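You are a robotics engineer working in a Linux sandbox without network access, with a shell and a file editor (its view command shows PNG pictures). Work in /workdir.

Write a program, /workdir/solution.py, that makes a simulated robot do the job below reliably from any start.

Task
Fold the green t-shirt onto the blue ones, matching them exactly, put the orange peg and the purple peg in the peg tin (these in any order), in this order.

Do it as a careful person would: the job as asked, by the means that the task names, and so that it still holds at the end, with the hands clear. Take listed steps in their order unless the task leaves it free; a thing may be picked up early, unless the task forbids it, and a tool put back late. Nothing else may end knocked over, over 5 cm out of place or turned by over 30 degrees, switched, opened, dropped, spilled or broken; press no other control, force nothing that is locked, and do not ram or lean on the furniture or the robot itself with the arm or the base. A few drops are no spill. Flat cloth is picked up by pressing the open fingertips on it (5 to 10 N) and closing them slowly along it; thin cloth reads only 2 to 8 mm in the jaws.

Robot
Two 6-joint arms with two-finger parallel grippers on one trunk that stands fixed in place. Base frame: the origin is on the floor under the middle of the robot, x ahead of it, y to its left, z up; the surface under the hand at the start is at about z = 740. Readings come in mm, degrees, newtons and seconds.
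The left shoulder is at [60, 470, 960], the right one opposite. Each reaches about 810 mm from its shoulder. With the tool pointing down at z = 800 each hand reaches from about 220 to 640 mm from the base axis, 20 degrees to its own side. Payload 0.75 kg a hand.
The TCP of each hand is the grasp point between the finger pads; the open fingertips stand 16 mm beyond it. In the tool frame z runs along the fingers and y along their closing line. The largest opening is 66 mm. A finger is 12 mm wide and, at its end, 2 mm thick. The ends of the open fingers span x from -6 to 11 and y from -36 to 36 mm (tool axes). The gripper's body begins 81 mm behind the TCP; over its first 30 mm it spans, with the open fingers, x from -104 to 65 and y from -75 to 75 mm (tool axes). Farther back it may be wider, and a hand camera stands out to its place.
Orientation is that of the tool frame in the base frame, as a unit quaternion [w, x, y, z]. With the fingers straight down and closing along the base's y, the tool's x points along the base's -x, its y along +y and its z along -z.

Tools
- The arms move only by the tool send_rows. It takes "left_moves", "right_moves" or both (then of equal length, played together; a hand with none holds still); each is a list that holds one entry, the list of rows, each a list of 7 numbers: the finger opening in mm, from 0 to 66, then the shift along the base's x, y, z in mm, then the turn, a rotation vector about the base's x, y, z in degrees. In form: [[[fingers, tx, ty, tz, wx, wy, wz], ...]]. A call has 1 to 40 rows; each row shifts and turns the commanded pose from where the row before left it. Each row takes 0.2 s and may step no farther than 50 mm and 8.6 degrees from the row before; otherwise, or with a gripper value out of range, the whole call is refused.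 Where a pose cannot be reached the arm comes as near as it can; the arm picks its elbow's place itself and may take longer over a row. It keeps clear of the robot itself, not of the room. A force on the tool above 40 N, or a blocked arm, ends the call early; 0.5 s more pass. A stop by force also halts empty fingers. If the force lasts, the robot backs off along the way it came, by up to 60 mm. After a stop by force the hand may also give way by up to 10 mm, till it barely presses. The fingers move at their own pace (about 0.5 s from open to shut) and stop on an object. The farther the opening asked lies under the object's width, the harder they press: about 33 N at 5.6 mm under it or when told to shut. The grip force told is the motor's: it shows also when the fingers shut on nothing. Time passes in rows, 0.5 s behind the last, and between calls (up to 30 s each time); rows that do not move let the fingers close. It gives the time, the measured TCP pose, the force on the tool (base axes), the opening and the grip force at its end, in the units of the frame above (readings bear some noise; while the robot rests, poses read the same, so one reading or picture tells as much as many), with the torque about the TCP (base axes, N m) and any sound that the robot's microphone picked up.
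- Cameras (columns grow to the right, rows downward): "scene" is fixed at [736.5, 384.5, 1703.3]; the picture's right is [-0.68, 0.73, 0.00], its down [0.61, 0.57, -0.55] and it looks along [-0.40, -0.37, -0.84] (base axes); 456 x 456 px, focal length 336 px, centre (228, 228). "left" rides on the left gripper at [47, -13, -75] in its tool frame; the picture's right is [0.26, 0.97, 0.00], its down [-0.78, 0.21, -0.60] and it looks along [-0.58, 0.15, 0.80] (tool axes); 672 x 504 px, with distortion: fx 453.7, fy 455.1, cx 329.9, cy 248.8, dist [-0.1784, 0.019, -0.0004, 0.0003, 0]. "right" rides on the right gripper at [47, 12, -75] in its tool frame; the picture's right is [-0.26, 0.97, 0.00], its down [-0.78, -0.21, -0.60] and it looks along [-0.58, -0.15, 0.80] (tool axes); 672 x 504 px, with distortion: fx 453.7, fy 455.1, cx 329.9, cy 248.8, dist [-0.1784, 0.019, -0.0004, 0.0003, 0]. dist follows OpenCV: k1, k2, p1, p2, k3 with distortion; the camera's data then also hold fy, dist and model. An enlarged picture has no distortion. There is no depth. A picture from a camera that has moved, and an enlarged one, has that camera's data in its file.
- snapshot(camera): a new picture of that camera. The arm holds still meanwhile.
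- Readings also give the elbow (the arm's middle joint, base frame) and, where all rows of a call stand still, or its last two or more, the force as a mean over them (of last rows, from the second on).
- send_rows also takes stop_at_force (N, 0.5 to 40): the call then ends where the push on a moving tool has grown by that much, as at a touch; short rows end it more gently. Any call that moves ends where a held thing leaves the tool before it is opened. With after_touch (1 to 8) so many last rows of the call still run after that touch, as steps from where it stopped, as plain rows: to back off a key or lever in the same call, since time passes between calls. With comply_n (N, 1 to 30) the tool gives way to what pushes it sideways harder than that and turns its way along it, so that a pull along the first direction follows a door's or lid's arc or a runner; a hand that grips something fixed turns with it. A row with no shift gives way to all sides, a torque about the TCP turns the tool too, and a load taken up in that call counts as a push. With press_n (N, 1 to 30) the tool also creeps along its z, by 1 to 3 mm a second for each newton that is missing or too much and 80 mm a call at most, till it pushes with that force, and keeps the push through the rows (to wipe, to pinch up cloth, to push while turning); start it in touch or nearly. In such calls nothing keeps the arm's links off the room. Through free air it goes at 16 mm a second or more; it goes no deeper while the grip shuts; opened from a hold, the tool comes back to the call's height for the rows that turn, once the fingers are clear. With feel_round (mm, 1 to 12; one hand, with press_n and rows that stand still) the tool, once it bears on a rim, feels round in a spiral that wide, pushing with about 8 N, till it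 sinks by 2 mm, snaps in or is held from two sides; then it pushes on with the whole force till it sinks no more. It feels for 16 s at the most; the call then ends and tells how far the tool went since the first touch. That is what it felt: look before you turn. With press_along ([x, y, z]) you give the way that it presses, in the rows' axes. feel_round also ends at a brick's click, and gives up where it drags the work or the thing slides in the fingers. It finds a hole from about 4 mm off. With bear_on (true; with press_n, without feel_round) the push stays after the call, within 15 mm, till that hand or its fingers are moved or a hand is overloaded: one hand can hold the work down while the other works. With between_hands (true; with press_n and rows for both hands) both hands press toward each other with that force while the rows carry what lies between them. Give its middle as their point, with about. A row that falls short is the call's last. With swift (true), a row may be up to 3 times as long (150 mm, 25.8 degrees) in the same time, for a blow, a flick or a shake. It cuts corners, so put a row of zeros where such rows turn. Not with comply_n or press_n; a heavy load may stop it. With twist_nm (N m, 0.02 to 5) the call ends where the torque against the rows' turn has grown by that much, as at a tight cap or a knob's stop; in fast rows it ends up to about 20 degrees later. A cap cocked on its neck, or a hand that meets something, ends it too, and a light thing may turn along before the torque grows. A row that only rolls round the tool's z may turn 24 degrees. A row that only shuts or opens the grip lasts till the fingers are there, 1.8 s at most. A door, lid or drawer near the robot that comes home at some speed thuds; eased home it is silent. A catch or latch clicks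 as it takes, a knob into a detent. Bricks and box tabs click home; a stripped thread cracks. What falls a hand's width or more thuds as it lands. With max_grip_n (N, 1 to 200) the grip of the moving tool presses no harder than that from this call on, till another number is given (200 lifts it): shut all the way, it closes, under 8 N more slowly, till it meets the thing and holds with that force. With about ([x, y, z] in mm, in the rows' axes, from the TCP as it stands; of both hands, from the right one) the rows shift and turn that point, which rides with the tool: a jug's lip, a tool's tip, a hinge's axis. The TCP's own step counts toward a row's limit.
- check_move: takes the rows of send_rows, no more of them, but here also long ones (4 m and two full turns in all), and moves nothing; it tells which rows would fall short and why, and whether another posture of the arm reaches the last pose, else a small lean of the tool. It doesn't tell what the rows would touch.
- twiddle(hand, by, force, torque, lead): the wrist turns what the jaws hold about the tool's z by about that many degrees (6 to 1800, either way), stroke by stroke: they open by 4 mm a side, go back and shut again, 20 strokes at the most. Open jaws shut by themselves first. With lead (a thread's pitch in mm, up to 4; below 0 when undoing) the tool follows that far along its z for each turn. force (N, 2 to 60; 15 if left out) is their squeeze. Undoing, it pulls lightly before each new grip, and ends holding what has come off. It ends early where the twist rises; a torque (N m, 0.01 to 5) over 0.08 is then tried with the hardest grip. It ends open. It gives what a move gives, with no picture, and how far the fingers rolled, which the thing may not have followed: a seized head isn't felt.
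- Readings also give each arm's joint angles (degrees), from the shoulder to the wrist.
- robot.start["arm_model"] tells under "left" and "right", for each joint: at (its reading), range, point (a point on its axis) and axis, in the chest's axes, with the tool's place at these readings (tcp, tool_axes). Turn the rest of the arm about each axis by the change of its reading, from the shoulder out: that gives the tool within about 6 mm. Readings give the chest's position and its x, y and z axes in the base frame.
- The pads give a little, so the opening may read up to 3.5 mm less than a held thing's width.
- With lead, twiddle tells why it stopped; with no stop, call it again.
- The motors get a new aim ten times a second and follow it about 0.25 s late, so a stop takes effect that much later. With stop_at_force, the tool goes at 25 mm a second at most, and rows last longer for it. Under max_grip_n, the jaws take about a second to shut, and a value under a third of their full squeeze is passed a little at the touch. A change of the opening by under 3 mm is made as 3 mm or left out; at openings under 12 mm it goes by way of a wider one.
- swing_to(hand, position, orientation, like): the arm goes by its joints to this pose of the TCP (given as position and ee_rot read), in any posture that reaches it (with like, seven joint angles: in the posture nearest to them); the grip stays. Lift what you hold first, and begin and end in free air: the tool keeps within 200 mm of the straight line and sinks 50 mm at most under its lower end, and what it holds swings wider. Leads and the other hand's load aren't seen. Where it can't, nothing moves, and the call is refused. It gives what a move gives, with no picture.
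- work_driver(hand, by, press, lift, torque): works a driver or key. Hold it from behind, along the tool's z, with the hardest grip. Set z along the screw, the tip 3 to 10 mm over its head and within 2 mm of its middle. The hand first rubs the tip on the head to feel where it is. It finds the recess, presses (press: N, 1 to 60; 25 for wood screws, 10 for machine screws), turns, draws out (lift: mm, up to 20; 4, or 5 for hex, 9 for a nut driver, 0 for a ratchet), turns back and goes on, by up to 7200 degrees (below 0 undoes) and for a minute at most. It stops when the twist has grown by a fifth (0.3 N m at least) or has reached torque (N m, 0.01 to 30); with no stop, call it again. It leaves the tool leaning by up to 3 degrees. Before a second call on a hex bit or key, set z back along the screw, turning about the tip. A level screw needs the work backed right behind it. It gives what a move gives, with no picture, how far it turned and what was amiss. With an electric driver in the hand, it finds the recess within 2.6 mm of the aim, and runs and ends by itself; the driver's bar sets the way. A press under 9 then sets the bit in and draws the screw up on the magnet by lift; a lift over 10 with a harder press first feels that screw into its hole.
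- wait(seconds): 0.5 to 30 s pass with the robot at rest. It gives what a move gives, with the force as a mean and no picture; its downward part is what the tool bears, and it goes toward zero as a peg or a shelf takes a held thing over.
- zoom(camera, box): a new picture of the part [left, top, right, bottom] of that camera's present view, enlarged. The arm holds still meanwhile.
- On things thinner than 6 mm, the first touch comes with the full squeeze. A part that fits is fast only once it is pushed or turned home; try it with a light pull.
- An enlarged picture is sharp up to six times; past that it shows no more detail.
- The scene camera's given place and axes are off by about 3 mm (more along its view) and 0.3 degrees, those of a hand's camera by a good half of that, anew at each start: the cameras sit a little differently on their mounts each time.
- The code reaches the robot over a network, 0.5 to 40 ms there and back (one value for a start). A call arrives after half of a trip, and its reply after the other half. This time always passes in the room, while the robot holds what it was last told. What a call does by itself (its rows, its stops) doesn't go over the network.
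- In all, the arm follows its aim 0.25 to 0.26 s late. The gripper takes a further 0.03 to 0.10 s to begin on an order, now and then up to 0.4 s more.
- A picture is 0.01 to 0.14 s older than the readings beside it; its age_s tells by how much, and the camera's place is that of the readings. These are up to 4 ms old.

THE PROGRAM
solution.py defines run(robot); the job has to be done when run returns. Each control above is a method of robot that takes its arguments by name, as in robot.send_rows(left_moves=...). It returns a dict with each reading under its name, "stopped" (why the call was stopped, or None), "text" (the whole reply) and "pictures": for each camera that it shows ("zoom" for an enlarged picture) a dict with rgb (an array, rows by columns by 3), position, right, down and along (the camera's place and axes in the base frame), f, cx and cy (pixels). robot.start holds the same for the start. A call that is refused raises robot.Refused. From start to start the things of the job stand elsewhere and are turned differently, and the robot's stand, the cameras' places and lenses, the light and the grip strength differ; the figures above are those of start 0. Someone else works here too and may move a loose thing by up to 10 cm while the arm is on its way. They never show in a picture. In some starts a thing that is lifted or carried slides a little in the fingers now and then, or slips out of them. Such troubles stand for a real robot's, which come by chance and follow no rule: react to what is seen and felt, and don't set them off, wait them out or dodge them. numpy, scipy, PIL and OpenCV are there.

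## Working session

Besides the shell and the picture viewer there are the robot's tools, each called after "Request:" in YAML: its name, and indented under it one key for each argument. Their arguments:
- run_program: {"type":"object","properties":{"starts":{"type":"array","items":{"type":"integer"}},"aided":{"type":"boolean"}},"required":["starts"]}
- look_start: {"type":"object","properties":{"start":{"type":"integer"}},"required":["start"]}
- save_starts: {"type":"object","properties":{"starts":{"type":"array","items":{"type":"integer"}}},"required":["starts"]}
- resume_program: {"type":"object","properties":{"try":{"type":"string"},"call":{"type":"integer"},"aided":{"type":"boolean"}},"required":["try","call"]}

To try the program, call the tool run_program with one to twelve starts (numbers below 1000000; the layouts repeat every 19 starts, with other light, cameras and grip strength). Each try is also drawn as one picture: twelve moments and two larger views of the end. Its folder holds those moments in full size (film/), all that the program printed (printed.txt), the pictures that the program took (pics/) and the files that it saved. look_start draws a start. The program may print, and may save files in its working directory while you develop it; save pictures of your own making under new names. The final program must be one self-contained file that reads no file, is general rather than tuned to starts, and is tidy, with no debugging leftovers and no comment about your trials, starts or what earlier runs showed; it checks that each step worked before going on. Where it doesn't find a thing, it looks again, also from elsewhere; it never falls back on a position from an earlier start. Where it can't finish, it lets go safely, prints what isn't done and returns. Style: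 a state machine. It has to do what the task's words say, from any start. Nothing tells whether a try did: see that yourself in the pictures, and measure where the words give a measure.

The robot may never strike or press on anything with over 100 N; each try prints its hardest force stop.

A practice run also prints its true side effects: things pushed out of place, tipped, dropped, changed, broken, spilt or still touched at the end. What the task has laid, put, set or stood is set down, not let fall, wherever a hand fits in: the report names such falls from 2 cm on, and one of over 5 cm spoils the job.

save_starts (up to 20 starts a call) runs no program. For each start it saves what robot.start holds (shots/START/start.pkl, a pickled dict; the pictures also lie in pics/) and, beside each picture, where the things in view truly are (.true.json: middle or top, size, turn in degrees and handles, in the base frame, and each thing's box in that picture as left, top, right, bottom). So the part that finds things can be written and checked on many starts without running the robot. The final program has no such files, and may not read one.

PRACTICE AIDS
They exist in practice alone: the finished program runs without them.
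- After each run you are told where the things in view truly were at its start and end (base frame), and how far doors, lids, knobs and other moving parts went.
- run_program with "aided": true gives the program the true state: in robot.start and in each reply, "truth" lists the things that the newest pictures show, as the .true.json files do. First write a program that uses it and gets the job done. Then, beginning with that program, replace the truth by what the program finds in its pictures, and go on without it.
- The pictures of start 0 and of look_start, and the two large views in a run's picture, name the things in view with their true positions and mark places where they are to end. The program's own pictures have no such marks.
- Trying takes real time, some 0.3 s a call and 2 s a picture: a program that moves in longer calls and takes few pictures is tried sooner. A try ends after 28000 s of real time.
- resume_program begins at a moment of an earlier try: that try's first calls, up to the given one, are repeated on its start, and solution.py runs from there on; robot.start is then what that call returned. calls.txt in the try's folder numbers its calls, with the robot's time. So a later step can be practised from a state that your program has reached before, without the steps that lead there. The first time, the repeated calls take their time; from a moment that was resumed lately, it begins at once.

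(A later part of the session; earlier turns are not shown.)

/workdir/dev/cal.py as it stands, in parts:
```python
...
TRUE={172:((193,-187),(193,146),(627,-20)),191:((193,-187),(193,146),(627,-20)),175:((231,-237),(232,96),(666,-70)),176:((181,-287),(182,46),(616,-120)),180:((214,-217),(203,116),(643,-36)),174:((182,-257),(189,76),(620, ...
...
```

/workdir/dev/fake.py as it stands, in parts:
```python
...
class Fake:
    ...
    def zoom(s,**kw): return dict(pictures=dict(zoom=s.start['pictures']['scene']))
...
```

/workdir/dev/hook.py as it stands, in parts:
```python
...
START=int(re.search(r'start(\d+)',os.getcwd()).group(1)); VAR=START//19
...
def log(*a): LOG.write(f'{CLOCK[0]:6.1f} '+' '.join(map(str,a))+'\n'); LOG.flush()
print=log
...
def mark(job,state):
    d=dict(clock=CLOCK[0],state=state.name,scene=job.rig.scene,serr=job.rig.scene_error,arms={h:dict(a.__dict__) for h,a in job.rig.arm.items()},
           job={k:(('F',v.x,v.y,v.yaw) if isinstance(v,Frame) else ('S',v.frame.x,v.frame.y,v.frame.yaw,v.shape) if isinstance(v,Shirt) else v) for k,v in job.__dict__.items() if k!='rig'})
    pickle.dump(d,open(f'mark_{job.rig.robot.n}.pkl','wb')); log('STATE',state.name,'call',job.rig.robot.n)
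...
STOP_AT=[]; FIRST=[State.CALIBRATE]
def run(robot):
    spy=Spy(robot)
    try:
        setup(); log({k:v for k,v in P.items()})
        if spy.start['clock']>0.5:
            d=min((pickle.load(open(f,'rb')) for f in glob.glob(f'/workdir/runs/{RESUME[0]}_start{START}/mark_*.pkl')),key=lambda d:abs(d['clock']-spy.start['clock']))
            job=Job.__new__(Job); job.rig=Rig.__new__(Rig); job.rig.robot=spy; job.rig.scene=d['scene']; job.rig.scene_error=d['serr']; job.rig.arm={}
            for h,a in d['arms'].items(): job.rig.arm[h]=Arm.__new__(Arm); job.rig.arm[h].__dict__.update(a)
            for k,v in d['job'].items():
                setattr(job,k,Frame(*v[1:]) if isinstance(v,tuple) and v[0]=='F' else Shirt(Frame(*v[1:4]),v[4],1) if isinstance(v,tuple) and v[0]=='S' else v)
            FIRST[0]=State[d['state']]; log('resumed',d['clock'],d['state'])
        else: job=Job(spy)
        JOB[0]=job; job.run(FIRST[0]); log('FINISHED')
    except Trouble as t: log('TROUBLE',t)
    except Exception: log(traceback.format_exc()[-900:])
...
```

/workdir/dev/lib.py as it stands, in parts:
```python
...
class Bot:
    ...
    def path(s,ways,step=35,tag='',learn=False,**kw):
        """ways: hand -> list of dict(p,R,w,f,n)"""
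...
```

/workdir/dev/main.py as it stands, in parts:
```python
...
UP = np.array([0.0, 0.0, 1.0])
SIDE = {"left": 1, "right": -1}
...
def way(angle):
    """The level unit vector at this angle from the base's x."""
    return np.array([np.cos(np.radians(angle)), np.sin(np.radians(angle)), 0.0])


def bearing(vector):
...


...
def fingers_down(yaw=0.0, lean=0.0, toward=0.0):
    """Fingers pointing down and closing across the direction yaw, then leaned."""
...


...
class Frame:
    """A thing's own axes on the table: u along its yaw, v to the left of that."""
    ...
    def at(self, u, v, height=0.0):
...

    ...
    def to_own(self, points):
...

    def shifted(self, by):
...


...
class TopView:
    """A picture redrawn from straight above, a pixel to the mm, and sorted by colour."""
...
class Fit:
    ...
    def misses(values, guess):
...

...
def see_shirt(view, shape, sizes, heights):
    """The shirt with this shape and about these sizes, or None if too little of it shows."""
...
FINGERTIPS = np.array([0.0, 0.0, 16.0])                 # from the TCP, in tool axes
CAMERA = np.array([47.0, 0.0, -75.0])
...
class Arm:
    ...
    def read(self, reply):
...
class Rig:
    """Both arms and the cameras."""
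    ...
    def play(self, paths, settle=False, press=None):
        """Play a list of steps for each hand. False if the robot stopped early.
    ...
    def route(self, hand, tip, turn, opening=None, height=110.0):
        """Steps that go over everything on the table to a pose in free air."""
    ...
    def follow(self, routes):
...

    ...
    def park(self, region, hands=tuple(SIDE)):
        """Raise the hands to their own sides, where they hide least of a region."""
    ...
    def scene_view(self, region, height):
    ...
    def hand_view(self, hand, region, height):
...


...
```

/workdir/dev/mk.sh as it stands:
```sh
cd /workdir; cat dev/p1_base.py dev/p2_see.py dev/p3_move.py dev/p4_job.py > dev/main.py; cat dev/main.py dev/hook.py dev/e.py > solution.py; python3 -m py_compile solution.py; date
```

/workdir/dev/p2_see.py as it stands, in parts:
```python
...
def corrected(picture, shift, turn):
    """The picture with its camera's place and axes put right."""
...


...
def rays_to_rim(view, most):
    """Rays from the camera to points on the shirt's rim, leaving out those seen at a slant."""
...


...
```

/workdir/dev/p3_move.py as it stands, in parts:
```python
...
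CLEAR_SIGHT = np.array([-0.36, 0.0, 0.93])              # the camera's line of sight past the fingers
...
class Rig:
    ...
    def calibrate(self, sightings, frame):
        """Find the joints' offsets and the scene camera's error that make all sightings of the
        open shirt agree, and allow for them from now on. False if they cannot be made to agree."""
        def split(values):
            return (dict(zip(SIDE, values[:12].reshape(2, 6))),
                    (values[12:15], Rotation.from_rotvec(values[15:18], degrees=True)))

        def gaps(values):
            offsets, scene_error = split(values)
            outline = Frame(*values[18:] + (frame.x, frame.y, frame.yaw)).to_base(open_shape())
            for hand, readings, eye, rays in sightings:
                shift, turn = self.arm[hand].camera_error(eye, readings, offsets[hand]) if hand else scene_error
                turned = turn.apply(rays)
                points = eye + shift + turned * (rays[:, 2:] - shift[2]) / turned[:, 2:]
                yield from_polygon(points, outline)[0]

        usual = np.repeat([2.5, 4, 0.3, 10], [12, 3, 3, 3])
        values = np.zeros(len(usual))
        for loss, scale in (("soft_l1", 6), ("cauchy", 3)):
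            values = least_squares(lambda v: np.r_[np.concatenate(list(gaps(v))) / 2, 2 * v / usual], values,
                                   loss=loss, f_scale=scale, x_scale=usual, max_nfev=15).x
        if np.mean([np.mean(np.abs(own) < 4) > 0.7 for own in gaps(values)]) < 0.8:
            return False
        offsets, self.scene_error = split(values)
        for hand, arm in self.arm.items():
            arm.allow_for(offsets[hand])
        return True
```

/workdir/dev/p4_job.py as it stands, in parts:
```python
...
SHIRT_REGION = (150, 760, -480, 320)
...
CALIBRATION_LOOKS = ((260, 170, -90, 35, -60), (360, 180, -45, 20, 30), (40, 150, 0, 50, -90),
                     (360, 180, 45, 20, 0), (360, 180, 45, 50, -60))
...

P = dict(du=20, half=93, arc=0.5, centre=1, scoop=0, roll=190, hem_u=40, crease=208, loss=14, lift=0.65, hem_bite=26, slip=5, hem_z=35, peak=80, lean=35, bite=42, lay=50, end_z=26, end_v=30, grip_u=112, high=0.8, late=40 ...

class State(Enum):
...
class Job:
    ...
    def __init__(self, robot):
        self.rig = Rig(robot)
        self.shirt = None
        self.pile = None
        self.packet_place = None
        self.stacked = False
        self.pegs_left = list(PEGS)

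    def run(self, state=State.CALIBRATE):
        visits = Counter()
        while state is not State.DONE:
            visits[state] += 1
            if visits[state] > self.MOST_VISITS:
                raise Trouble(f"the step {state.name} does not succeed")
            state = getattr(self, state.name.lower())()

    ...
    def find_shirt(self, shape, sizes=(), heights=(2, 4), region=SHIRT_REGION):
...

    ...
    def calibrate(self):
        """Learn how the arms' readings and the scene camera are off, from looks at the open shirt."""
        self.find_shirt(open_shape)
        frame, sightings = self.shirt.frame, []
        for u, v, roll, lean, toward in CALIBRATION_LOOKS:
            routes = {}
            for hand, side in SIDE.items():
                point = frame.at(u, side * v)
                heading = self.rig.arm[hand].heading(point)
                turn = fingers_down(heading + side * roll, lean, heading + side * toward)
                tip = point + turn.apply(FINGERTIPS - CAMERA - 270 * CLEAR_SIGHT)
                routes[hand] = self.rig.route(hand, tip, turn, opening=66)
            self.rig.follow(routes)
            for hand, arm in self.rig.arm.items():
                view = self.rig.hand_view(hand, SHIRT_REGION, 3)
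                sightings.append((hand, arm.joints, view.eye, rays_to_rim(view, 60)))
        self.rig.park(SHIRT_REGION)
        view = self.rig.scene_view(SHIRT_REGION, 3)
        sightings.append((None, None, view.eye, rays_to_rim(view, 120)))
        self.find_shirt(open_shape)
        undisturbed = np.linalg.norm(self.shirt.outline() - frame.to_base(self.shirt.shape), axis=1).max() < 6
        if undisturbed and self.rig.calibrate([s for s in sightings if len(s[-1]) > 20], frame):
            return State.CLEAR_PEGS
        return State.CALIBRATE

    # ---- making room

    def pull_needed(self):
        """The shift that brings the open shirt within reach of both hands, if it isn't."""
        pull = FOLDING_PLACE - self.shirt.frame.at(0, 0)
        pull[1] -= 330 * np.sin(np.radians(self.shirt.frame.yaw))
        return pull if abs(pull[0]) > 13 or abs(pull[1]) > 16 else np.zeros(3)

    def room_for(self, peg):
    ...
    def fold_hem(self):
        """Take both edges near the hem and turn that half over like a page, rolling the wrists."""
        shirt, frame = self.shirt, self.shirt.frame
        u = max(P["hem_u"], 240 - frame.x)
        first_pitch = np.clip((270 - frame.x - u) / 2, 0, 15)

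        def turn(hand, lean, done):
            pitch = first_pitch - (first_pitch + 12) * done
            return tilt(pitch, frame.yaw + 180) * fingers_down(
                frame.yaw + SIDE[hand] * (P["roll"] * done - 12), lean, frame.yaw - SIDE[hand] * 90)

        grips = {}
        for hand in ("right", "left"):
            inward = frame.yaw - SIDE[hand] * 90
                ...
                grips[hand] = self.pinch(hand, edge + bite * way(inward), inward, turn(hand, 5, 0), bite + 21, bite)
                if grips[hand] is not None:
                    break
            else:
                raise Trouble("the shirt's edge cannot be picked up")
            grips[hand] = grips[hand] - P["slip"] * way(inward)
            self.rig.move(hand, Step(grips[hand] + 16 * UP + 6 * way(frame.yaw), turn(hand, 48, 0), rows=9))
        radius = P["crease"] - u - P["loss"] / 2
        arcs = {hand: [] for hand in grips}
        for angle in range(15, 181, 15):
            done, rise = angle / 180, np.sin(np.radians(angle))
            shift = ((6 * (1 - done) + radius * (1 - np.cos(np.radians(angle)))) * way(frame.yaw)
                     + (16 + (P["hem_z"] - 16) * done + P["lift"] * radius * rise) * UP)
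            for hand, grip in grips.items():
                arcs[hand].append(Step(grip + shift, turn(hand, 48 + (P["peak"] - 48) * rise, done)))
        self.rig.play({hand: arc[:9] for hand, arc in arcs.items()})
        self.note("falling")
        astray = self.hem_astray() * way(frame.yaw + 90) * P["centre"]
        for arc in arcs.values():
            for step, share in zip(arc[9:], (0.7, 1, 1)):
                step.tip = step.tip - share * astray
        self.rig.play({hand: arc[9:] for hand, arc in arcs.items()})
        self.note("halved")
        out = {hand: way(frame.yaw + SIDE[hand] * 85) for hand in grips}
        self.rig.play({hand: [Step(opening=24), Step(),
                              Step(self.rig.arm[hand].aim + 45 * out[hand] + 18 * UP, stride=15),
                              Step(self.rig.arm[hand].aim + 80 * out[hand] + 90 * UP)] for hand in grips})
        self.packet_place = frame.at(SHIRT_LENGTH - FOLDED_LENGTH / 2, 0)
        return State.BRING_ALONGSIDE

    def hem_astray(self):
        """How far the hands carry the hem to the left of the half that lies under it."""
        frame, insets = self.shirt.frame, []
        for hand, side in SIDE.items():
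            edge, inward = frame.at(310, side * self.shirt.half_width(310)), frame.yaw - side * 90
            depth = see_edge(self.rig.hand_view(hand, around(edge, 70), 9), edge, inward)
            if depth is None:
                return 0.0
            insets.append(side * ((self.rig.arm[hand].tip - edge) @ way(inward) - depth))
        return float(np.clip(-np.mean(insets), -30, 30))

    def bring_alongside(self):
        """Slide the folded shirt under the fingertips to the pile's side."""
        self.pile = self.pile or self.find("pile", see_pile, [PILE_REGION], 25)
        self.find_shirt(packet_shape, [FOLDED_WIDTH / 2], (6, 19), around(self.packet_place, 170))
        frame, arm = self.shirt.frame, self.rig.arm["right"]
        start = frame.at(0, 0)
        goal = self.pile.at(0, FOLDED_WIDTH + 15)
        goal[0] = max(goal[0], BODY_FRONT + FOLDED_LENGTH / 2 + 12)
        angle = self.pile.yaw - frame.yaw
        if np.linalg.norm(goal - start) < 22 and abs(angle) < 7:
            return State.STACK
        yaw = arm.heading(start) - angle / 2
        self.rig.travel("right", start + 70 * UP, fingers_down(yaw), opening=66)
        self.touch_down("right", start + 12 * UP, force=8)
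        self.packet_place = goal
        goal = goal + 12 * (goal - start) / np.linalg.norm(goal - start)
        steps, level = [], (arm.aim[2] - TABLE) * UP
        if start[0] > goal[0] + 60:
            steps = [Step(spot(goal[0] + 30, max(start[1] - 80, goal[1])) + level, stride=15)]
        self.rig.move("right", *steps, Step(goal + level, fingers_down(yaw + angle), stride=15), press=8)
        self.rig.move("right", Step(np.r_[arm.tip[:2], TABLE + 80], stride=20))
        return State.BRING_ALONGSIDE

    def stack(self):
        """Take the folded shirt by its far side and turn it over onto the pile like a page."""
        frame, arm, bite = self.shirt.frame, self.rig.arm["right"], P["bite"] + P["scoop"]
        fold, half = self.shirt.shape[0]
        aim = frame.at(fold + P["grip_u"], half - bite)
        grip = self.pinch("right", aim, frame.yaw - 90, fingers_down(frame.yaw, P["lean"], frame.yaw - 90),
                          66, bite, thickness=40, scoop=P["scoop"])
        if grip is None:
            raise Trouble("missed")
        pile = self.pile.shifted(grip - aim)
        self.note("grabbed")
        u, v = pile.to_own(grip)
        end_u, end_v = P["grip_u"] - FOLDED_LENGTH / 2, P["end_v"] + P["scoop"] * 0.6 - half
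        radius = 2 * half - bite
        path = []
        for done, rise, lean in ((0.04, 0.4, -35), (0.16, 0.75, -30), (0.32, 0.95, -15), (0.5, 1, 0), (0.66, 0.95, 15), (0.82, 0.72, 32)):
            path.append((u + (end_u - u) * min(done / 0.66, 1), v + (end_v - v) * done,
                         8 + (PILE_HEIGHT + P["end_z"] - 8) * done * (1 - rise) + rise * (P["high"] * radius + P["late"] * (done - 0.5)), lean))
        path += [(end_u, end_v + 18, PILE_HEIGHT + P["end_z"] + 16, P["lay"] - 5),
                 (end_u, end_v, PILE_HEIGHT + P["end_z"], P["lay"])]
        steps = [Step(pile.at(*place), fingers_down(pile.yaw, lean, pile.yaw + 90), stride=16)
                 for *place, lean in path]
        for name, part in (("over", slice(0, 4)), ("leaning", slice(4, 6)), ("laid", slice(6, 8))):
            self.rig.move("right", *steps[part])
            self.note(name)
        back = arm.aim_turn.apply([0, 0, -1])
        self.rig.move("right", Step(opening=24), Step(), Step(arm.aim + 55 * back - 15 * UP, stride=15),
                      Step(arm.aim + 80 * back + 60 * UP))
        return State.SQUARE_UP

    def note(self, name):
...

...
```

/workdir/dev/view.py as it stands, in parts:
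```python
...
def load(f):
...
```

```bash
cd /workdir; python3 - <<'E'
s=open('dev/p4_job.py').read()
a=s.index('        self.find_shirt(open_shape)\n        frame, sightings'); b=s.index('    # ---- making room')
s=s[:a]+'''        def from_scene():
            self.rig.park(SHIRT_REGION)
            view = self.rig.scene_view(SHIRT_REGION, 3)
            return None, None, view.eye, rays_to_rim(view, 90)

        self.find_shirt(open_shape)
        frame, sightings = self.shirt.frame, [from_scene()]
        for u, v, roll, lean, toward in CALIBRATION_LOOKS:
            routes = {}
            for hand, side in SIDE.items():
                point = frame.at(u, side * v)
                heading = self.rig.arm[hand].heading(point)
                turn = fingers_down(heading + side * roll, lean, heading + side * toward)
                tip = point + turn.apply(FINGERTIPS - CAMERA - 270 * CLEAR_SIGHT)
                routes[hand] = self.rig.route(hand, tip, turn, opening=66)
            self.rig.follow(routes)
            for hand, arm in self.rig.arm.items():
                view = self.rig.hand_view(hand, SHIRT_REGION, 3)
                sightings.append((hand, arm.joints, view.eye, rays_to_rim(view, 60)))
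        sightings.append(from_scene())
        agreed = self.rig.calibrate([s for s in sightings if len(s[-1]) > 20], frame)
        return State.CLEAR_PEGS if agreed or self.visits[State.CALIBRATE] == 3 else State.CALIBRATE

'''+s[b:]
s=s.replace('''        visits = Counter()
        while state is not State.DONE:
            visits[state] += 1
            if visits[state] > self.MOST_VISITS:''','''        while state is not State.DONE:
            self.visits[state] += 1
            if self.visits[state] > self.MOST_VISITS:''')
s=s.replace("        self.rig = Rig(robot)\n","        self.rig = Rig(robot)\n        self.visits = Counter()\n")
a=s.index('    def hem_astray'); b=s.index('    def bring_alongside'); s=s[:a]+s[b:]
a=s.index('        self.rig.play({hand: arc[:9]'); b=s.index('        self.note("halved")')
s=s[:a]+'        self.rig.play(arcs)\n'+s[b:]
s=s.replace('''        arcs = {hand: [] for hand in grips}
''','''        astray = frame.to_own(sum(grips.values()) / 2)[1] - P["hem_v"]
        arcs = {hand: [] for hand in grips}
''')
s=s.replace('''                     + (16 + (P["hem_z"] - 16) * done + P["lift"] * radius * rise) * UP)''','''                     - astray * done * way(frame.yaw + 90)
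                     + (16 + (P["hem_z"] - 16) * done + P["lift"] * radius * rise) * UP)''')
s=s.replace("centre=1,","hem_v=-4,").replace("end_v=30,","end_v=12,")
s=s.replace("        pile = self.pile.shifted(grip - aim)\n","        pile = self.pile\n")
s=s.replace('''P["end_v"] + P["scoop"] * 0.6 - half''','''-frame.to_own(grip)[1] - P["end_v"]''')
open('dev/p4_job.py','w').write(s)
E
cat > dev/e.py <<'E'
RESUME=['*']
def setup():
    STOP_AT.append('FETCH_PEG')
    V=[dict(bite=42),dict(bite=48)]
    L=[229,232,233,234,243,231,235,237,228,230,238,241]
    if START in L: P.update(V[L.index(START)%2])
E
sh dev/mk.sh
sed -i 's/^Job.room_for=.*/Job.room_for=lambda s,p:100\nRig.calibrate=lambda *a:True/' dev/fake.py
for k in 229 232 233 231 242; do python3 dev/fake.py $k; grep -E "!!|TROUBLE|Error|line" /tmp/x_start$k/log.txt | head -8; grep STATE /tmp/x_start$k/log.txt | head -2; done
python3 - <<'E'
import sys,pickle,time; sys.path.insert(0,'/workdir/dev')
from main import *
np.set_printoptions(precision=1,suppress=True,linewidth=200)
for s in (172,175,174):
    D=pickle.load(open(f'/workdir/runs/028_start{s}/probe.pkl','rb'))
    class R: start=D['start']
    rig=Rig(R); S=[]
    for d in D['data'][::3]:
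        v=TopView(d['pic'],SHIRT_REGION,3); S.append((d['hand'],d['joints'],v.eye,rays_to_rim(v,60)))
    v=TopView(D['start']['pictures']['scene'],SHIRT_REGION,3); S.append((None,None,v.eye,rays_to_rim(v,90)))
    t=time.time(); print(rig.calibrate([x for x in S if len(x[-1])>20],Frame(*D['shirt'])),rig.arm['left'].offsets,rig.arm['right'].offsets,rig.scene_error[0],rig.scene_error[1].as_rotvec(degrees=True),time.time()-t)
    f=see_shirt(TopView(corrected(D['start']['pictures']['scene'],*rig.scene_error),SHIRT_REGION,3),open_shape,(),(2,4)).frame; print(f,D['shirt'])
E
```

```text
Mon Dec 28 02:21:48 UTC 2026
 146.3 TROUBLE dev stop
   0.0 STATE CALIBRATE call 0
  25.5 STATE CLEAR_PEGS call 20
 139.7 TROUBLE dev stop
   0.0 STATE CALIBRATE call 0
  23.1 STATE CLEAR_PEGS call 20
 144.0 TROUBLE dev stop
   0.0 STATE CALIBRATE call 0
  25.5 STATE CLEAR_PEGS call 20
 141.3 TROUBLE dev stop
   0.0 STATE CALIBRATE call 0
  23.1 STATE CLEAR_PEGS call 20
  70.9    !! right [245. -45. 753.] [ 56.  32. 116.  78.  24. -19.] e=0 er=0 dq=18 hit=True low=788
  70.9    !! right [245. -46. 754.] [ 55.  32. 119.  95.  26. -36.] e=0 er=0 dq=17 hit=True low=779
  70.9    !! right [246. -46. 755.] [ 54.  33. 122. 109.  30. -51.] e=0 er=0 dq=15 hit=True low=771
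  70.9    !! right [246. -47. 756.] [ 53.  34. 124. 120.  35. -62.] e=0 er=0 dq=11 hit=True low=762
  82.6    !! right [248. -47. 766.] [ 52.  33. 126. 123.  38. -60.] e=0 er=0 dq=3 hit=True low=765
  82.6    !! right [250. -47. 775.] [ 52.  32. 127. 126.  40. -59.] e=0 er=0 dq=3 hit=True low=768
 152.3 TROUBLE dev stop
   0.0 STATE CALIBRATE call 0
  24.7 STATE CLEAR_PEGS call 20
True [-0.6  1.2 -1.3  2.7  0.9 -1.6] [ 0.6  0.6 -0.5 -2.4  2.4  4.8] [-0.3  1.2 -0.1] [-0.1  0.1 -0. ] 1.152655839920044
Frame(x=np.float64(188.45820685459006), y=np.float64(-19.021417580153056), yaw=np.float64(-0.3237482012398635)) (np.float64(189.8831406300818), np.float64(-16.790331406682295), np.float64(-0.5652239920174968))
True [-1.3 -0.3 -0.1  3.3  1.6 -0.3] [ 1.6 -1.4  2.6 -3.2 -3.7 -2.7] [ -1.7 -10.3   3.4] [ 0.1 -0.3  0.6] 1.1184723377227783
Frame(x=np.float64(232.65285524781365), y=np.float64(-74.01718342157855), yaw=np.float64(0.4084911718483571)) (np.float64(232.51184378840776), np.float64(-72.73526565995488), np.float64(0.030134567537006593))
True [ 1.1 -0.5  0.7 -2.9 -1.6  1.1] [ 0.8  1.9 -2.3 -3.   1.9  0.8] [-0.7 -0.8 -0.2] [-0.2  0.3 -0.3] 1.0631883144378662
Frame(x=np.float64(185.81754680494004), y=np.float64(-89.31863554807539), yaw=np.float64(-1.2469966811051683)) (np.float64(186.80250968780842), np.float64(-89.79192631741097), np.float64(-0.7503855786643684))
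```

```bash
cd /workdir; python3 - <<'E'
s=open('dev/p3_move.py').read()
a=s.index("        usual = np.repeat"); b=s.index("        if np.mean([np.mean(np.abs(own)")
s=s[:a]+'''        def misses(values, scale):
            return np.r_[scale * np.arctan(np.concatenate(list(gaps(values))) / scale) / 3, values / usual]

        usual = np.repeat([1.5, 1, 1.5, 2.5, 1.5, 1, 1.5, 2.5, 3, 0.25, 10], [1, 1, 1, 3, 1, 1, 1, 3, 3, 3, 3])
        values = np.zeros(len(usual))
        for scale in (30, 4):
            values = least_squares(misses, values, x_scale=usual, max_nfev=15, args=(scale,)).x
'''+s[b:]
s=s.replace("np.repeat([1.5, 1, 1.5, 2.5, 1.5, 1, 1.5, 2.5, 3, 0.25, 10], [1, 1, 1, 3, 1, 1, 1, 3, 3, 3, 3])","np.repeat([1.2, 2.5, 1.2, 2.5, 3, 0.25, 10], 3)")
open('dev/p3_move.py','w').write(s)
s=open('dev/p4_job.py').read()
s=s.replace('''        u = max(P["hem_u"], 240 - frame.x)
        first_pitch = np.clip((270 - frame.x - u) / 2, 0, 15)
''','''        nearest = min(frame.at(0, v)[0] for v in (-70, 70))
        u = max(P["hem_u"], 240 - nearest)
        first_pitch = np.clip((270 - nearest - u) / 2, 0, 15)
''')
open('dev/p4_job.py','w').write(s)
E
sh dev/mk.sh; python3 dev/fake.py 242;  grep -E "!!|TROUBLE|Error|line" /tmp/x_start242/log.txt | head -8
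python3 - <<'E'
import sys,pickle,time; sys.path.insert(0,'/workdir/dev')
from main import *
from cal import TRUE
np.set_printoptions(precision=1,suppress=True,linewidth=200)
for s in TRUE:
    D=pickle.load(open(f'/workdir/runs/028_start{s}/probe.pkl','rb'))
    class R: start=D['start']
    from view import load; import glob
    Z=load(sorted(glob.glob(f'/workdir/runs/028_start{s}/pics/*zoom.png'))[0])
    rig=Rig(R); S=[]
    for d in D['data'][::3]:
        v=TopView(d['pic'],SHIRT_REGION,3); S.append((d['hand'],d['joints'],v.eye,rays_to_rim(v,60)))
    v=TopView(Z,SHIRT_REGION,3); S.append((None,None,v.eye,rays_to_rim(v,90)))
    t=time.time(); print(rig.calibrate([x for x in S if len(x[-1])>20],Frame(*D['shirt'])),rig.arm['left'].offsets,rig.arm['right'].offsets,rig.scene_error[0],rig.scene_error[1].as_rotvec(degrees=True))
    f=see_shirt(TopView(corrected(Z,*rig.scene_error),SHIRT_REGION,3),open_shape,(),(2,4)).frame; a,b,n=map(np.array,TRUE[s]); m=(a+b)/2; T=Frame(*m,bearing(n-m)); print('    err at middle',f.at(235,0)-T.at(235,0),round(f.yaw-T.yaw,1),'raw',Frame(*D['shirt']).at(235,0)-T.at(235,0))
E
```

```text
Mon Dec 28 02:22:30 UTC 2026
 152.3 TROUBLE dev stop
True [-0.7  1.3 -1.4  2.7  0.9 -1.6] [ 0.8  0.3 -0.2 -2.5  2.1  4.8] [ 0.2  1.7 -0.6] [-0.1  0.3  0.1]
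    err at middle [-4.5  0.4  0. ] -0.4 raw [-3.1  1.1  0. ]
False [0. 0. 0. 0. 0. 0.] [0. 0. 0. 0. 0. 0.] [0. 0. 0.] [0. 0. 0.]
    err at middle [-0.2  3.4  0. ] -0.3 raw [-0.2  3.4  0. ]
True [-1.3 -0.4  0.1  3.4  1.5 -0.5] [ 1.5 -1.3  2.6 -3.2 -3.7 -2.7] [-1.9 -4.1  4.1] [-0.1 -0.1  0.3]
    err at middle [-0.1 -3.   0. ] 0.3 raw [ 1.  -2.4  0. ]
True [-1.  -0.2  0.4  2.6 -1.  -0.6] [ 1.9  0.3 -0.3 -4.8 -0.9 -1.9] [ 1.9  3.9 -0.7] [ 0.1 -0.  -0.3]
    err at middle [-0.9  1.2  0. ] 0.1 raw [-6.2 -2.9  0. ]
True [ 0.7 -1.1  0.5 -0.7 -1.8  0.3] [-1.7 -0.1 -0.2  3.   1.2  0.5] [1.3 1.2 1.6] [-0.2 -0.1 -0.3]
    err at middle [ 2.9 -2.6  0. ] -0.3 raw [ 2.6 -1.1  0. ]
True [ 1.  -0.4  0.7 -2.9 -1.6  1. ] [ 0.9  1.6 -2.1 -3.   1.7  0.9] [-0.3 -1.1  0.3] [-0.1  0.2 -0.3]
    err at middle [-0.   2.7  0. ] 0.0 raw [1.3 2.2 0. ]
```

Request:
run_program:
  starts: [229,232,233,234,243,231,235,237,228,230,238,241]
  aided: true

```text
start 229: the program ran to its end; ended at 0 s after 0 calls; force stops 0; side effects: none; picture: runs/029_start229/film.png
truly, at the start (base frame, mm): green t-shirt middle [424.0, -20.0, 742.0], its own corners (two of the hem, then the upper outer ends) [[193.0, -187.0, 742.0], [193.0, 146.0, 742.0], [539.0, 232.0, 743.0], [538.0, -272.0, 743.0]], the middle of its top edge [627.0, -20.0, 742.0], 100% lying open; orange peg middle [333.0, 308.0, 748.0], turned -90.0 degrees; wash tin top [569.0, -369.0, 744.0], turned -101.0 degrees; purple peg middle [605.0, 288.0, 748.0], turned -101.0 degrees; folded blue t-shirt middle [307.0, -436.0, 771.0], turned -89.0 degrees; folded blue t-shirt middle [305.0, -433.0, 750.0], turned -91.0 degrees; peg tin middle [569.0, -369.0, 762.0], turned -101.0 degrees
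truly, at the end (base frame, mm): green t-shirt middle [424.0, -20.0, 742.0], its own corners (two of the hem, then the upper outer ends) [[193.0, -187.0, 742.0], [193.0, 146.0, 742.0], [539.0, 232.0, 743.0], [538.0, -272.0, 743.0]], the middle of its top edge [627.0, -20.0, 742.0], 100% lying open; orange peg middle [333.0, 308.0, 748.0], turned -90.0 degrees; wash tin top [569.0, -369.0, 744.0], turned -101.0 degrees; purple peg middle [605.0, 288.0, 748.0], turned -101.0 degrees; folded blue t-shirt middle [307.0, -436.0, 771.0], turned -89.0 degrees; folded blue t-shirt middle [305.0, -433.0, 750.0], turned -91.0 degrees; peg tin middle [569.0, -369.0, 762.0], turned -101.0 degrees

start 232: the program ran to its end; ended at 0 s after 0 calls; force stops 0; side effects: none; picture: runs/029_start232/film.png
truly, at the start (base frame, mm): green t-shirt middle [463.0, -70.0, 742.0], its own corners (two of the hem, then the upper outer ends) [[231.0, -237.0, 742.0], [232.0, 96.0, 742.0], [578.0, 182.0, 743.0], [578.0, -323.0, 743.0]], the middle of its top edge [666.0, -70.0, 742.0], 100% lying open; orange peg middle [350.0, 393.0, 748.0], turned -53.0 degrees; purple peg middle [288.0, 246.0, 748.0], turned 154.0 degrees
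truly, at the end (base frame, mm): green t-shirt middle [463.0, -70.0, 742.0], its own corners (two of the hem, then the upper outer ends) [[231.0, -237.0, 742.0], [232.0, 96.0, 742.0], [578.0, 182.0, 743.0], [578.0, -323.0, 743.0]], the middle of its top edge [666.0, -70.0, 742.0], 100% lying open; orange peg middle [350.0, 393.0, 748.0], turned -53.0 degrees; purple peg middle [288.0, 246.0, 748.0], turned 154.0 degrees

start 233: the program ran to its end; ended at 0 s after 0 calls; force stops 0; side effects: none; picture: runs/029_start233/film.png
truly, at the start (base frame, mm): green t-shirt middle [413.0, -120.0, 742.0], its own corners (two of the hem, then the upper outer ends) [[181.0, -287.0, 742.0], [182.0, 46.0, 742.0], [528.0, 132.0, 743.0], [528.0, -373.0, 743.0]], the middle of its top edge [616.0, -120.0, 742.0], 100% lying open; orange peg middle [336.0, 382.0, 748.0], turned -137.0 degrees; wash tin top [509.0, -520.0, 744.0], turned -89.0 degrees; purple peg middle [229.0, 132.0, 748.0], turned -179.0 degrees; folded blue t-shirt middle [299.0, -535.0, 771.0], turned -96.0 degrees; folded blue t-shirt middle [297.0, -537.0, 750.0], turned -98.0 degrees; peg tin middle [509.0, -520.0, 762.0], turned -89.0 degrees
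truly, at the end (base frame, mm): green t-shirt middle [413.0, -120.0, 742.0], its own corners (two of the hem, then the upper outer ends) [[181.0, -287.0, 742.0], [182.0, 46.0, 742.0], [528.0, 132.0, 743.0], [528.0, -373.0, 743.0]], the middle of its top edge [616.0, -120.0, 742.0], 100% lying open; orange peg middle [336.0, 382.0, 748.0], turned -137.0 degrees; wash tin top [509.0, -520.0, 744.0], turned -89.0 degrees; purple peg middle [229.0, 132.0, 748.0], turned -179.0 degrees; folded blue t-shirt middle [299.0, -535.0, 771.0], turned -96.0 degrees; folded blue t-shirt middle [297.0, -537.0, 750.0], turned -98.0 degrees; peg tin middle [509.0, -520.0, 762.0], turned -89.0 degrees

start 234: the program ran to its end; ended at 0 s after 0 calls; force stops 0; side effects: none; picture: runs/029_start234/film.png
truly, at the start (base frame, mm): green t-shirt middle [463.0, -120.0, 742.0], its own corners (two of the hem, then the upper outer ends) [[231.0, -287.0, 742.0], [232.0, 46.0, 742.0], [578.0, 132.0, 743.0], [578.0, -373.0, 743.0]], the middle of its top edge [666.0, -120.0, 742.0], 100% lying open; orange peg middle [288.0, 130.0, 748.0], turned 6.0 degrees; wash tin top [663.0, -448.0, 744.0], turned -58.0 degrees; purple peg middle [430.0, 161.0, 748.0], turned -80.0 degrees; peg tin middle [663.0, -448.0, 762.0], turned -58.0 degrees; folded blue t-shirt middle [345.0, -565.0, 771.0], turned -92.0 degrees; folded blue t-shirt middle [344.0, -564.0, 750.0], turned -94.0 degrees
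truly, at the end (base frame, mm): green t-shirt middle [463.0, -120.0, 742.0], its own corners (two of the hem, then the upper outer ends) [[231.0, -287.0, 742.0], [232.0, 46.0, 742.0], [578.0, 132.0, 743.0], [578.0, -373.0, 743.0]], the middle of its top edge [666.0, -120.0, 742.0], 100% lying open; orange peg middle [288.0, 130.0, 748.0], turned 6.0 degrees; wash tin top [663.0, -448.0, 744.0], turned -58.0 degrees; purple peg middle [430.0, 161.0, 748.0], turned -80.0 degrees; peg tin middle [663.0, -448.0, 762.0], turned -58.0 degrees; folded blue t-shirt middle [345.0, -565.0, 771.0], turned -92.0 degrees; folded blue t-shirt middle [344.0, -564.0, 750.0], turned -94.0 degrees

start 243: the program ran to its end; ended at 0 s after 0 calls; force stops 0; side effects: none; picture: runs/029_start243/film.png
truly, at the start (base frame, mm): green t-shirt middle [413.0, -120.0, 742.0], its own corners (two of the hem, then the upper outer ends) [[181.0, -287.0, 742.0], [182.0, 46.0, 742.0], [528.0, 132.0, 743.0], [528.0, -373.0, 743.0]], the middle of its top edge [616.0, -120.0, 742.0], 100% lying open; orange peg middle [354.0, 138.0, 748.0], turned -2.0 degrees; wash tin top [532.0, -481.0, 744.0], turned -78.0 degrees; purple peg middle [423.0, 241.0, 748.0], turned -148.0 degrees
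truly, at the end (base frame, mm): green t-shirt middle [413.0, -120.0, 742.0], its own corners (two of the hem, then the upper outer ends) [[181.0, -287.0, 742.0], [182.0, 46.0, 742.0], [528.0, 132.0, 743.0], [528.0, -373.0, 743.0]], the middle of its top edge [616.0, -120.0, 742.0], 100% lying open; orange peg middle [354.0, 138.0, 748.0], turned -2.0 degrees; wash tin top [532.0, -481.0, 744.0], turned -78.0 degrees; purple peg middle [423.0, 241.0, 748.0], turned -148.0 degrees

start 231: the program ran to its end; ended at 0 s after 0 calls; force stops 0; side effects: none; picture: runs/029_start231/film.png
truly, at the start (base frame, mm): green t-shirt middle [417.0, -95.0, 742.0], its own corners (two of the hem, then the upper outer ends) [[182.0, -257.0, 742.0], [189.0, 76.0, 742.0], [537.0, 155.0, 743.0], [527.0, -350.0, 743.0]], the middle of its top edge [620.0, -99.0, 742.0], 100% lying open; orange peg middle [329.0, 299.0, 748.0], turned -3.0 degrees; wash tin top [598.0, -514.0, 744.0], turned -73.0 degrees; purple peg middle [210.0, 186.0, 748.0], turned -177.0 degrees
truly, at the end (base frame, mm): green t-shirt middle [417.0, -95.0, 742.0], its own corners (two of the hem, then the upper outer ends) [[182.0, -257.0, 742.0], [189.0, 76.0, 742.0], [537.0, 155.0, 743.0], [527.0, -350.0, 743.0]], the middle of its top edge [620.0, -99.0, 742.0], 100% lying open; orange peg middle [329.0, 299.0, 748.0], turned -3.0 degrees; wash tin top [598.0, -514.0, 744.0], turned -73.0 degrees; purple peg middle [210.0, 186.0, 748.0], turned -177.0 degrees

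start 235: the program ran to its end; ended at 0 s after 0 calls; force stops 0; side effects: none; picture: runs/029_start235/film.png
truly, at the start (base frame, mm): green t-shirt middle [435.0, -7.0, 742.0], its own corners (two of the hem, then the upper outer ends) [[203.0, -172.0, 742.0], [205.0, 161.0, 742.0], [551.0, 244.0, 743.0], [549.0, -260.0, 743.0]], the middle of its top edge [638.0, -8.0, 742.0], 100% lying open; orange peg middle [250.0, 306.0, 748.0], turned -179.0 degrees; purple peg middle [396.0, 241.0, 748.0], turned -29.0 degrees; folded blue t-shirt middle [299.0, -388.0, 771.0], turned -86.0 degrees; folded blue t-shirt middle [300.0, -382.0, 750.0], turned -89.0 degrees
truly, at the end (base frame, mm): green t-shirt middle [435.0, -7.0, 742.0], its own corners (two of the hem, then the upper outer ends) [[203.0, -172.0, 742.0], [205.0, 161.0, 742.0], [551.0, 244.0, 743.0], [549.0, -260.0, 743.0]], the middle of its top edge [638.0, -8.0, 742.0], 100% lying open; orange peg middle [250.0, 306.0, 748.0], turned -179.0 degrees; purple peg middle [396.0, 241.0, 748.0], turned -29.0 degrees; folded blue t-shirt middle [299.0, -388.0, 771.0], turned -86.0 degrees; folded blue t-shirt middle [300.0, -382.0, 750.0], turned -89.0 degrees

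start 237: the program ran to its end; ended at 0 s after 0 calls; force stops 0; side effects: none; picture: runs/029_start237/film.png
truly, at the start (base frame, mm): green t-shirt middle [440.0, -43.0, 742.0], its own corners (two of the hem, then the upper outer ends) [[214.0, -217.0, 742.0], [203.0, 116.0, 742.0], [547.0, 213.0, 743.0], [562.0, -291.0, 742.0]], the middle of its top edge [643.0, -36.0, 742.0], 100% lying open; orange peg middle [298.0, 201.0, 748.0], turned 174.0 degrees; wash tin top [655.0, -368.0, 744.0], turned -78.0 degrees; purple peg middle [581.0, 346.0, 748.0], turned 45.0 degrees; folded blue t-shirt middle [343.0, -493.0, 771.0], turned -91.0 degrees; folded blue t-shirt middle [341.0, -492.0, 750.0], turned -94.0 degrees
truly, at the end (base frame, mm): green t-shirt middle [440.0, -43.0, 742.0], its own corners (two of the hem, then the upper outer ends) [[214.0, -217.0, 742.0], [203.0, 116.0, 742.0], [547.0, 213.0, 743.0], [562.0, -291.0, 742.0]], the middle of its top edge [643.0, -36.0, 742.0], 100% lying open; orange peg middle [298.0, 201.0, 748.0], turned 174.0 degrees; wash tin top [655.0, -368.0, 744.0], turned -78.0 degrees; purple peg middle [581.0, 346.0, 748.0], turned 45.0 degrees; folded blue t-shirt middle [343.0, -493.0, 771.0], turned -91.0 degrees; folded blue t-shirt middle [341.0, -492.0, 750.0], turned -94.0 degrees

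start 228: the program ran to its end; ended at 0 s after 0 calls; force stops 0; side effects: none; picture: runs/029_start228/film.png
truly, at the start (base frame, mm): green t-shirt middle [413.0, -20.0, 742.0], its own corners (two of the hem, then the upper outer ends) [[182.0, -187.0, 742.0], [182.0, 146.0, 742.0], [528.0, 232.0, 743.0], [528.0, -272.0, 743.0]], the middle of its top edge [616.0, -20.0, 742.0], 100% lying open; orange peg middle [314.0, 396.0, 748.0], turned 149.0 degrees; wash tin top [575.0, -424.0, 744.0], turned -77.0 degrees; purple peg middle [386.0, 224.0, 748.0], turned -138.0 degrees; folded blue t-shirt middle [295.0, -439.0, 771.0], turned -93.0 degrees; folded blue t-shirt middle [293.0, -439.0, 750.0], turned -96.0 degrees; peg tin middle [575.0, -424.0, 762.0], turned -77.0 degrees
truly, at the end (base frame, mm): green t-shirt middle [413.0, -20.0, 742.0], its own corners (two of the hem, then the upper outer ends) [[182.0, -187.0, 742.0], [182.0, 146.0, 742.0], [528.0, 232.0, 743.0], [528.0, -272.0, 743.0]], the middle of its top edge [616.0, -20.0, 742.0], 100% lying open; orange peg middle [314.0, 396.0, 748.0], turned 149.0 degrees; wash tin top [575.0, -424.0, 744.0], turned -77.0 degrees; purple peg middle [386.0, 224.0, 748.0], turned -138.0 degrees; folded blue t-shirt middle [295.0, -439.0, 771.0], turned -93.0 degrees; folded blue t-shirt middle [293.0, -439.0, 750.0], turned -96.0 degrees; peg tin middle [575.0, -424.0, 762.0], turned -77.0 degrees

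start 230: the program ran to its end; ended at 0 s after 0 calls; force stops 0; side effects: none; picture: runs/029_start230/film.png
truly, at the start (base frame, mm): green t-shirt middle [413.0, -20.0, 742.0], its own corners (two of the hem, then the upper outer ends) [[181.0, -187.0, 742.0], [182.0, 146.0, 742.0], [528.0, 232.0, 743.0], [528.0, -273.0, 743.0]], the middle of its top edge [616.0, -20.0, 742.0], 100% lying open; orange peg middle [288.0, 395.0, 748.0], turned 141.0 degrees; wash tin top [592.0, -334.0, 744.0], turned -86.0 degrees; purple peg middle [367.0, 299.0, 748.0], turned -8.0 degrees; folded blue t-shirt middle [295.0, -422.0, 771.0], turned -92.0 degrees; folded blue t-shirt middle [294.0, -421.0, 750.0], turned -95.0 degrees; peg tin middle [592.0, -334.0, 762.0], turned -86.0 degrees
truly, at the end (base frame, mm): green t-shirt middle [413.0, -20.0, 742.0], its own corners (two of the hem, then the upper outer ends) [[181.0, -187.0, 742.0], [182.0, 146.0, 742.0], [528.0, 232.0, 743.0], [528.0, -273.0, 743.0]], the middle of its top edge [616.0, -20.0, 742.0], 100% lying open; orange peg middle [288.0, 395.0, 748.0], turned 141.0 degrees; wash tin top [592.0, -334.0, 744.0], turned -86.0 degrees; purple peg middle [367.0, 299.0, 748.0], turned -8.0 degrees; folded blue t-shirt middle [295.0, -422.0, 771.0], turned -92.0 degrees; folded blue t-shirt middle [294.0, -421.0, 750.0], turned -95.0 degrees; peg tin middle [592.0, -334.0, 762.0], turned -86.0 degrees

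start 238: the program ran to its end; ended at 0 s after 0 calls; force stops 0; side effects: none; picture: runs/029_start238/film.png
truly, at the start (base frame, mm): green t-shirt middle [440.0, -49.0, 742.0], its own corners (two of the hem, then the upper outer ends) [[204.0, -209.0, 742.0], [214.0, 124.0, 742.0], [562.0, 199.0, 743.0], [547.0, -305.0, 743.0]], the middle of its top edge [643.0, -55.0, 742.0], 100% lying open; orange peg middle [319.0, 309.0, 748.0], turned 98.0 degrees; wash tin top [670.0, -386.0, 744.0], turned -96.0 degrees; purple peg middle [525.0, 334.0, 748.0], turned -103.0 degrees; folded blue t-shirt middle [346.0, -473.0, 771.0], turned -88.0 degrees
truly, at the end (base frame, mm): green t-shirt middle [440.0, -49.0, 742.0], its own corners (two of the hem, then the upper outer ends) [[204.0, -209.0, 742.0], [214.0, 124.0, 742.0], [562.0, 199.0, 743.0], [547.0, -305.0, 743.0]], the middle of its top edge [643.0, -55.0, 742.0], 100% lying open; orange peg middle [319.0, 309.0, 748.0], turned 98.0 degrees; wash tin top [670.0, -386.0, 744.0], turned -96.0 degrees; purple peg middle [525.0, 334.0, 748.0], turned -103.0 degrees; folded blue t-shirt middle [346.0, -473.0, 771.0], turned -88.0 degrees

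start 241: the program ran to its end; ended at 0 s after 0 calls; force stops 0; side effects: none; picture: runs/029_start241/film.png
truly, at the start (base frame, mm): green t-shirt middle [485.0, -169.0, 742.0], its own corners (two of the hem, then the upper outer ends) [[250.0, -330.0, 742.0], [257.0, 3.0, 742.0], [606.0, 81.0, 743.0], [594.0, -424.0, 743.0]], the middle of its top edge [688.0, -174.0, 742.0], 100% lying open; orange peg middle [401.0, 99.0, 748.0], turned 128.0 degrees; wash tin top [652.0, -477.0, 744.0], turned -83.0 degrees; purple peg middle [359.0, 218.0, 748.0], turned -62.0 degrees; folded blue t-shirt middle [358.0, -564.0, 771.0], turned -89.0 degrees; folded blue t-shirt middle [357.0, -561.0, 750.0], turned -91.0 degrees; peg tin middle [652.0, -477.0, 762.0], turned -83.0 degrees
truly, at the end (base frame, mm): green t-shirt middle [485.0, -169.0, 742.0], its own corners (two of the hem, then the upper outer ends) [[250.0, -330.0, 742.0], [257.0, 3.0, 742.0], [606.0, 81.0, 743.0], [594.0, -424.0, 743.0]], the middle of its top edge [688.0, -174.0, 742.0], 100% lying open; orange peg middle [401.0, 99.0, 748.0], turned 128.0 degrees; wash tin top [652.0, -477.0, 744.0], turned -83.0 degrees; purple peg middle [359.0, 218.0, 748.0], turned -62.0 degrees; folded blue t-shirt middle [358.0, -564.0, 771.0], turned -89.0 degrees; folded blue t-shirt middle [357.0, -561.0, 750.0], turned -91.0 degrees; peg tin middle [652.0, -477.0, 762.0], turned -83.0 degrees
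```

```bash
cd /workdir; cat runs/029_start229/log.txt | tail -20
```

```text
   0.0 {'du': 20, 'half': 93, 'arc': 0.5, 'hem_v': -4, 'scoop': 0, 'roll': 190, 'hem_u': 40, 'crease': 208, 'loss': 14, 'lift': 0.65, 'hem_bite': 26, 'slip': 5, 'hem_z': 35, 'peak': 80, 'lean': 35, 'bite': 42, 'lay': 50, 'end_z': 26, 'end_v': 12, 'grip_u': 112, 'high': 0.8, 'late': 40}
   0.0 Traceback (most recent call last):
  File "solution.py", line 1227, in run
    JOB[0]=job; job.run(FIRST[0]); log('FINISHED')
                ~~~~~~~^^^^^^^^^^
  File "solution.py", line 742, in run
    state = getattr(self, state.name.lower())()
  File "solution.py", line 1211, in g
    mark(s,st); return f(s)
    ~~~~^^^^^^
  File "solution.py", line 1205, in mark
    pickle.dump(d,open(f'mark_{job.rig.robot.n}.pkl','wb')); log('STATE',state.name,'call',job.rig.robot.n)
    ~~~~~~~~~~~^^^^^^^^^^^^^^^^^^^^^^^^^^^^^^^^^^^^^^^^^^^^
_pickle.PicklingError: Can't pickle <enum 'State'>: import of module '<run_path>' failed
```

```bash
cd /workdir; sed -i "s/for k,v in job.__dict__.items() if k!='rig'/for k,v in job.__dict__.items() if k not in('rig','visits')/; s/job=Job.__new__(Job); /job=Job.__new__(Job); job.visits=Counter(); /" dev/hook.py
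python3 - <<'E'
s=open('/workdir/dev/hook.py').read()
s=s.replace("    pickle.dump(d,open(f'mark_{job.rig.robot.n}.pkl','wb')); log(","    try: pickle.dump(d,open(f'mark_{job.rig.robot.n}.pkl','wb'))\n    except Exception as e: log('no mark',e)\n    log(")
open('/workdir/dev/hook.py','w').write(s)
E
sh dev/mk.sh; python3 dev/fake.py 229; tail -2 /tmp/x_start229/log.txt
```

```text
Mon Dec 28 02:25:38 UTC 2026
 146.3 SEE end None
 146.3 TROUBLE dev stop
```

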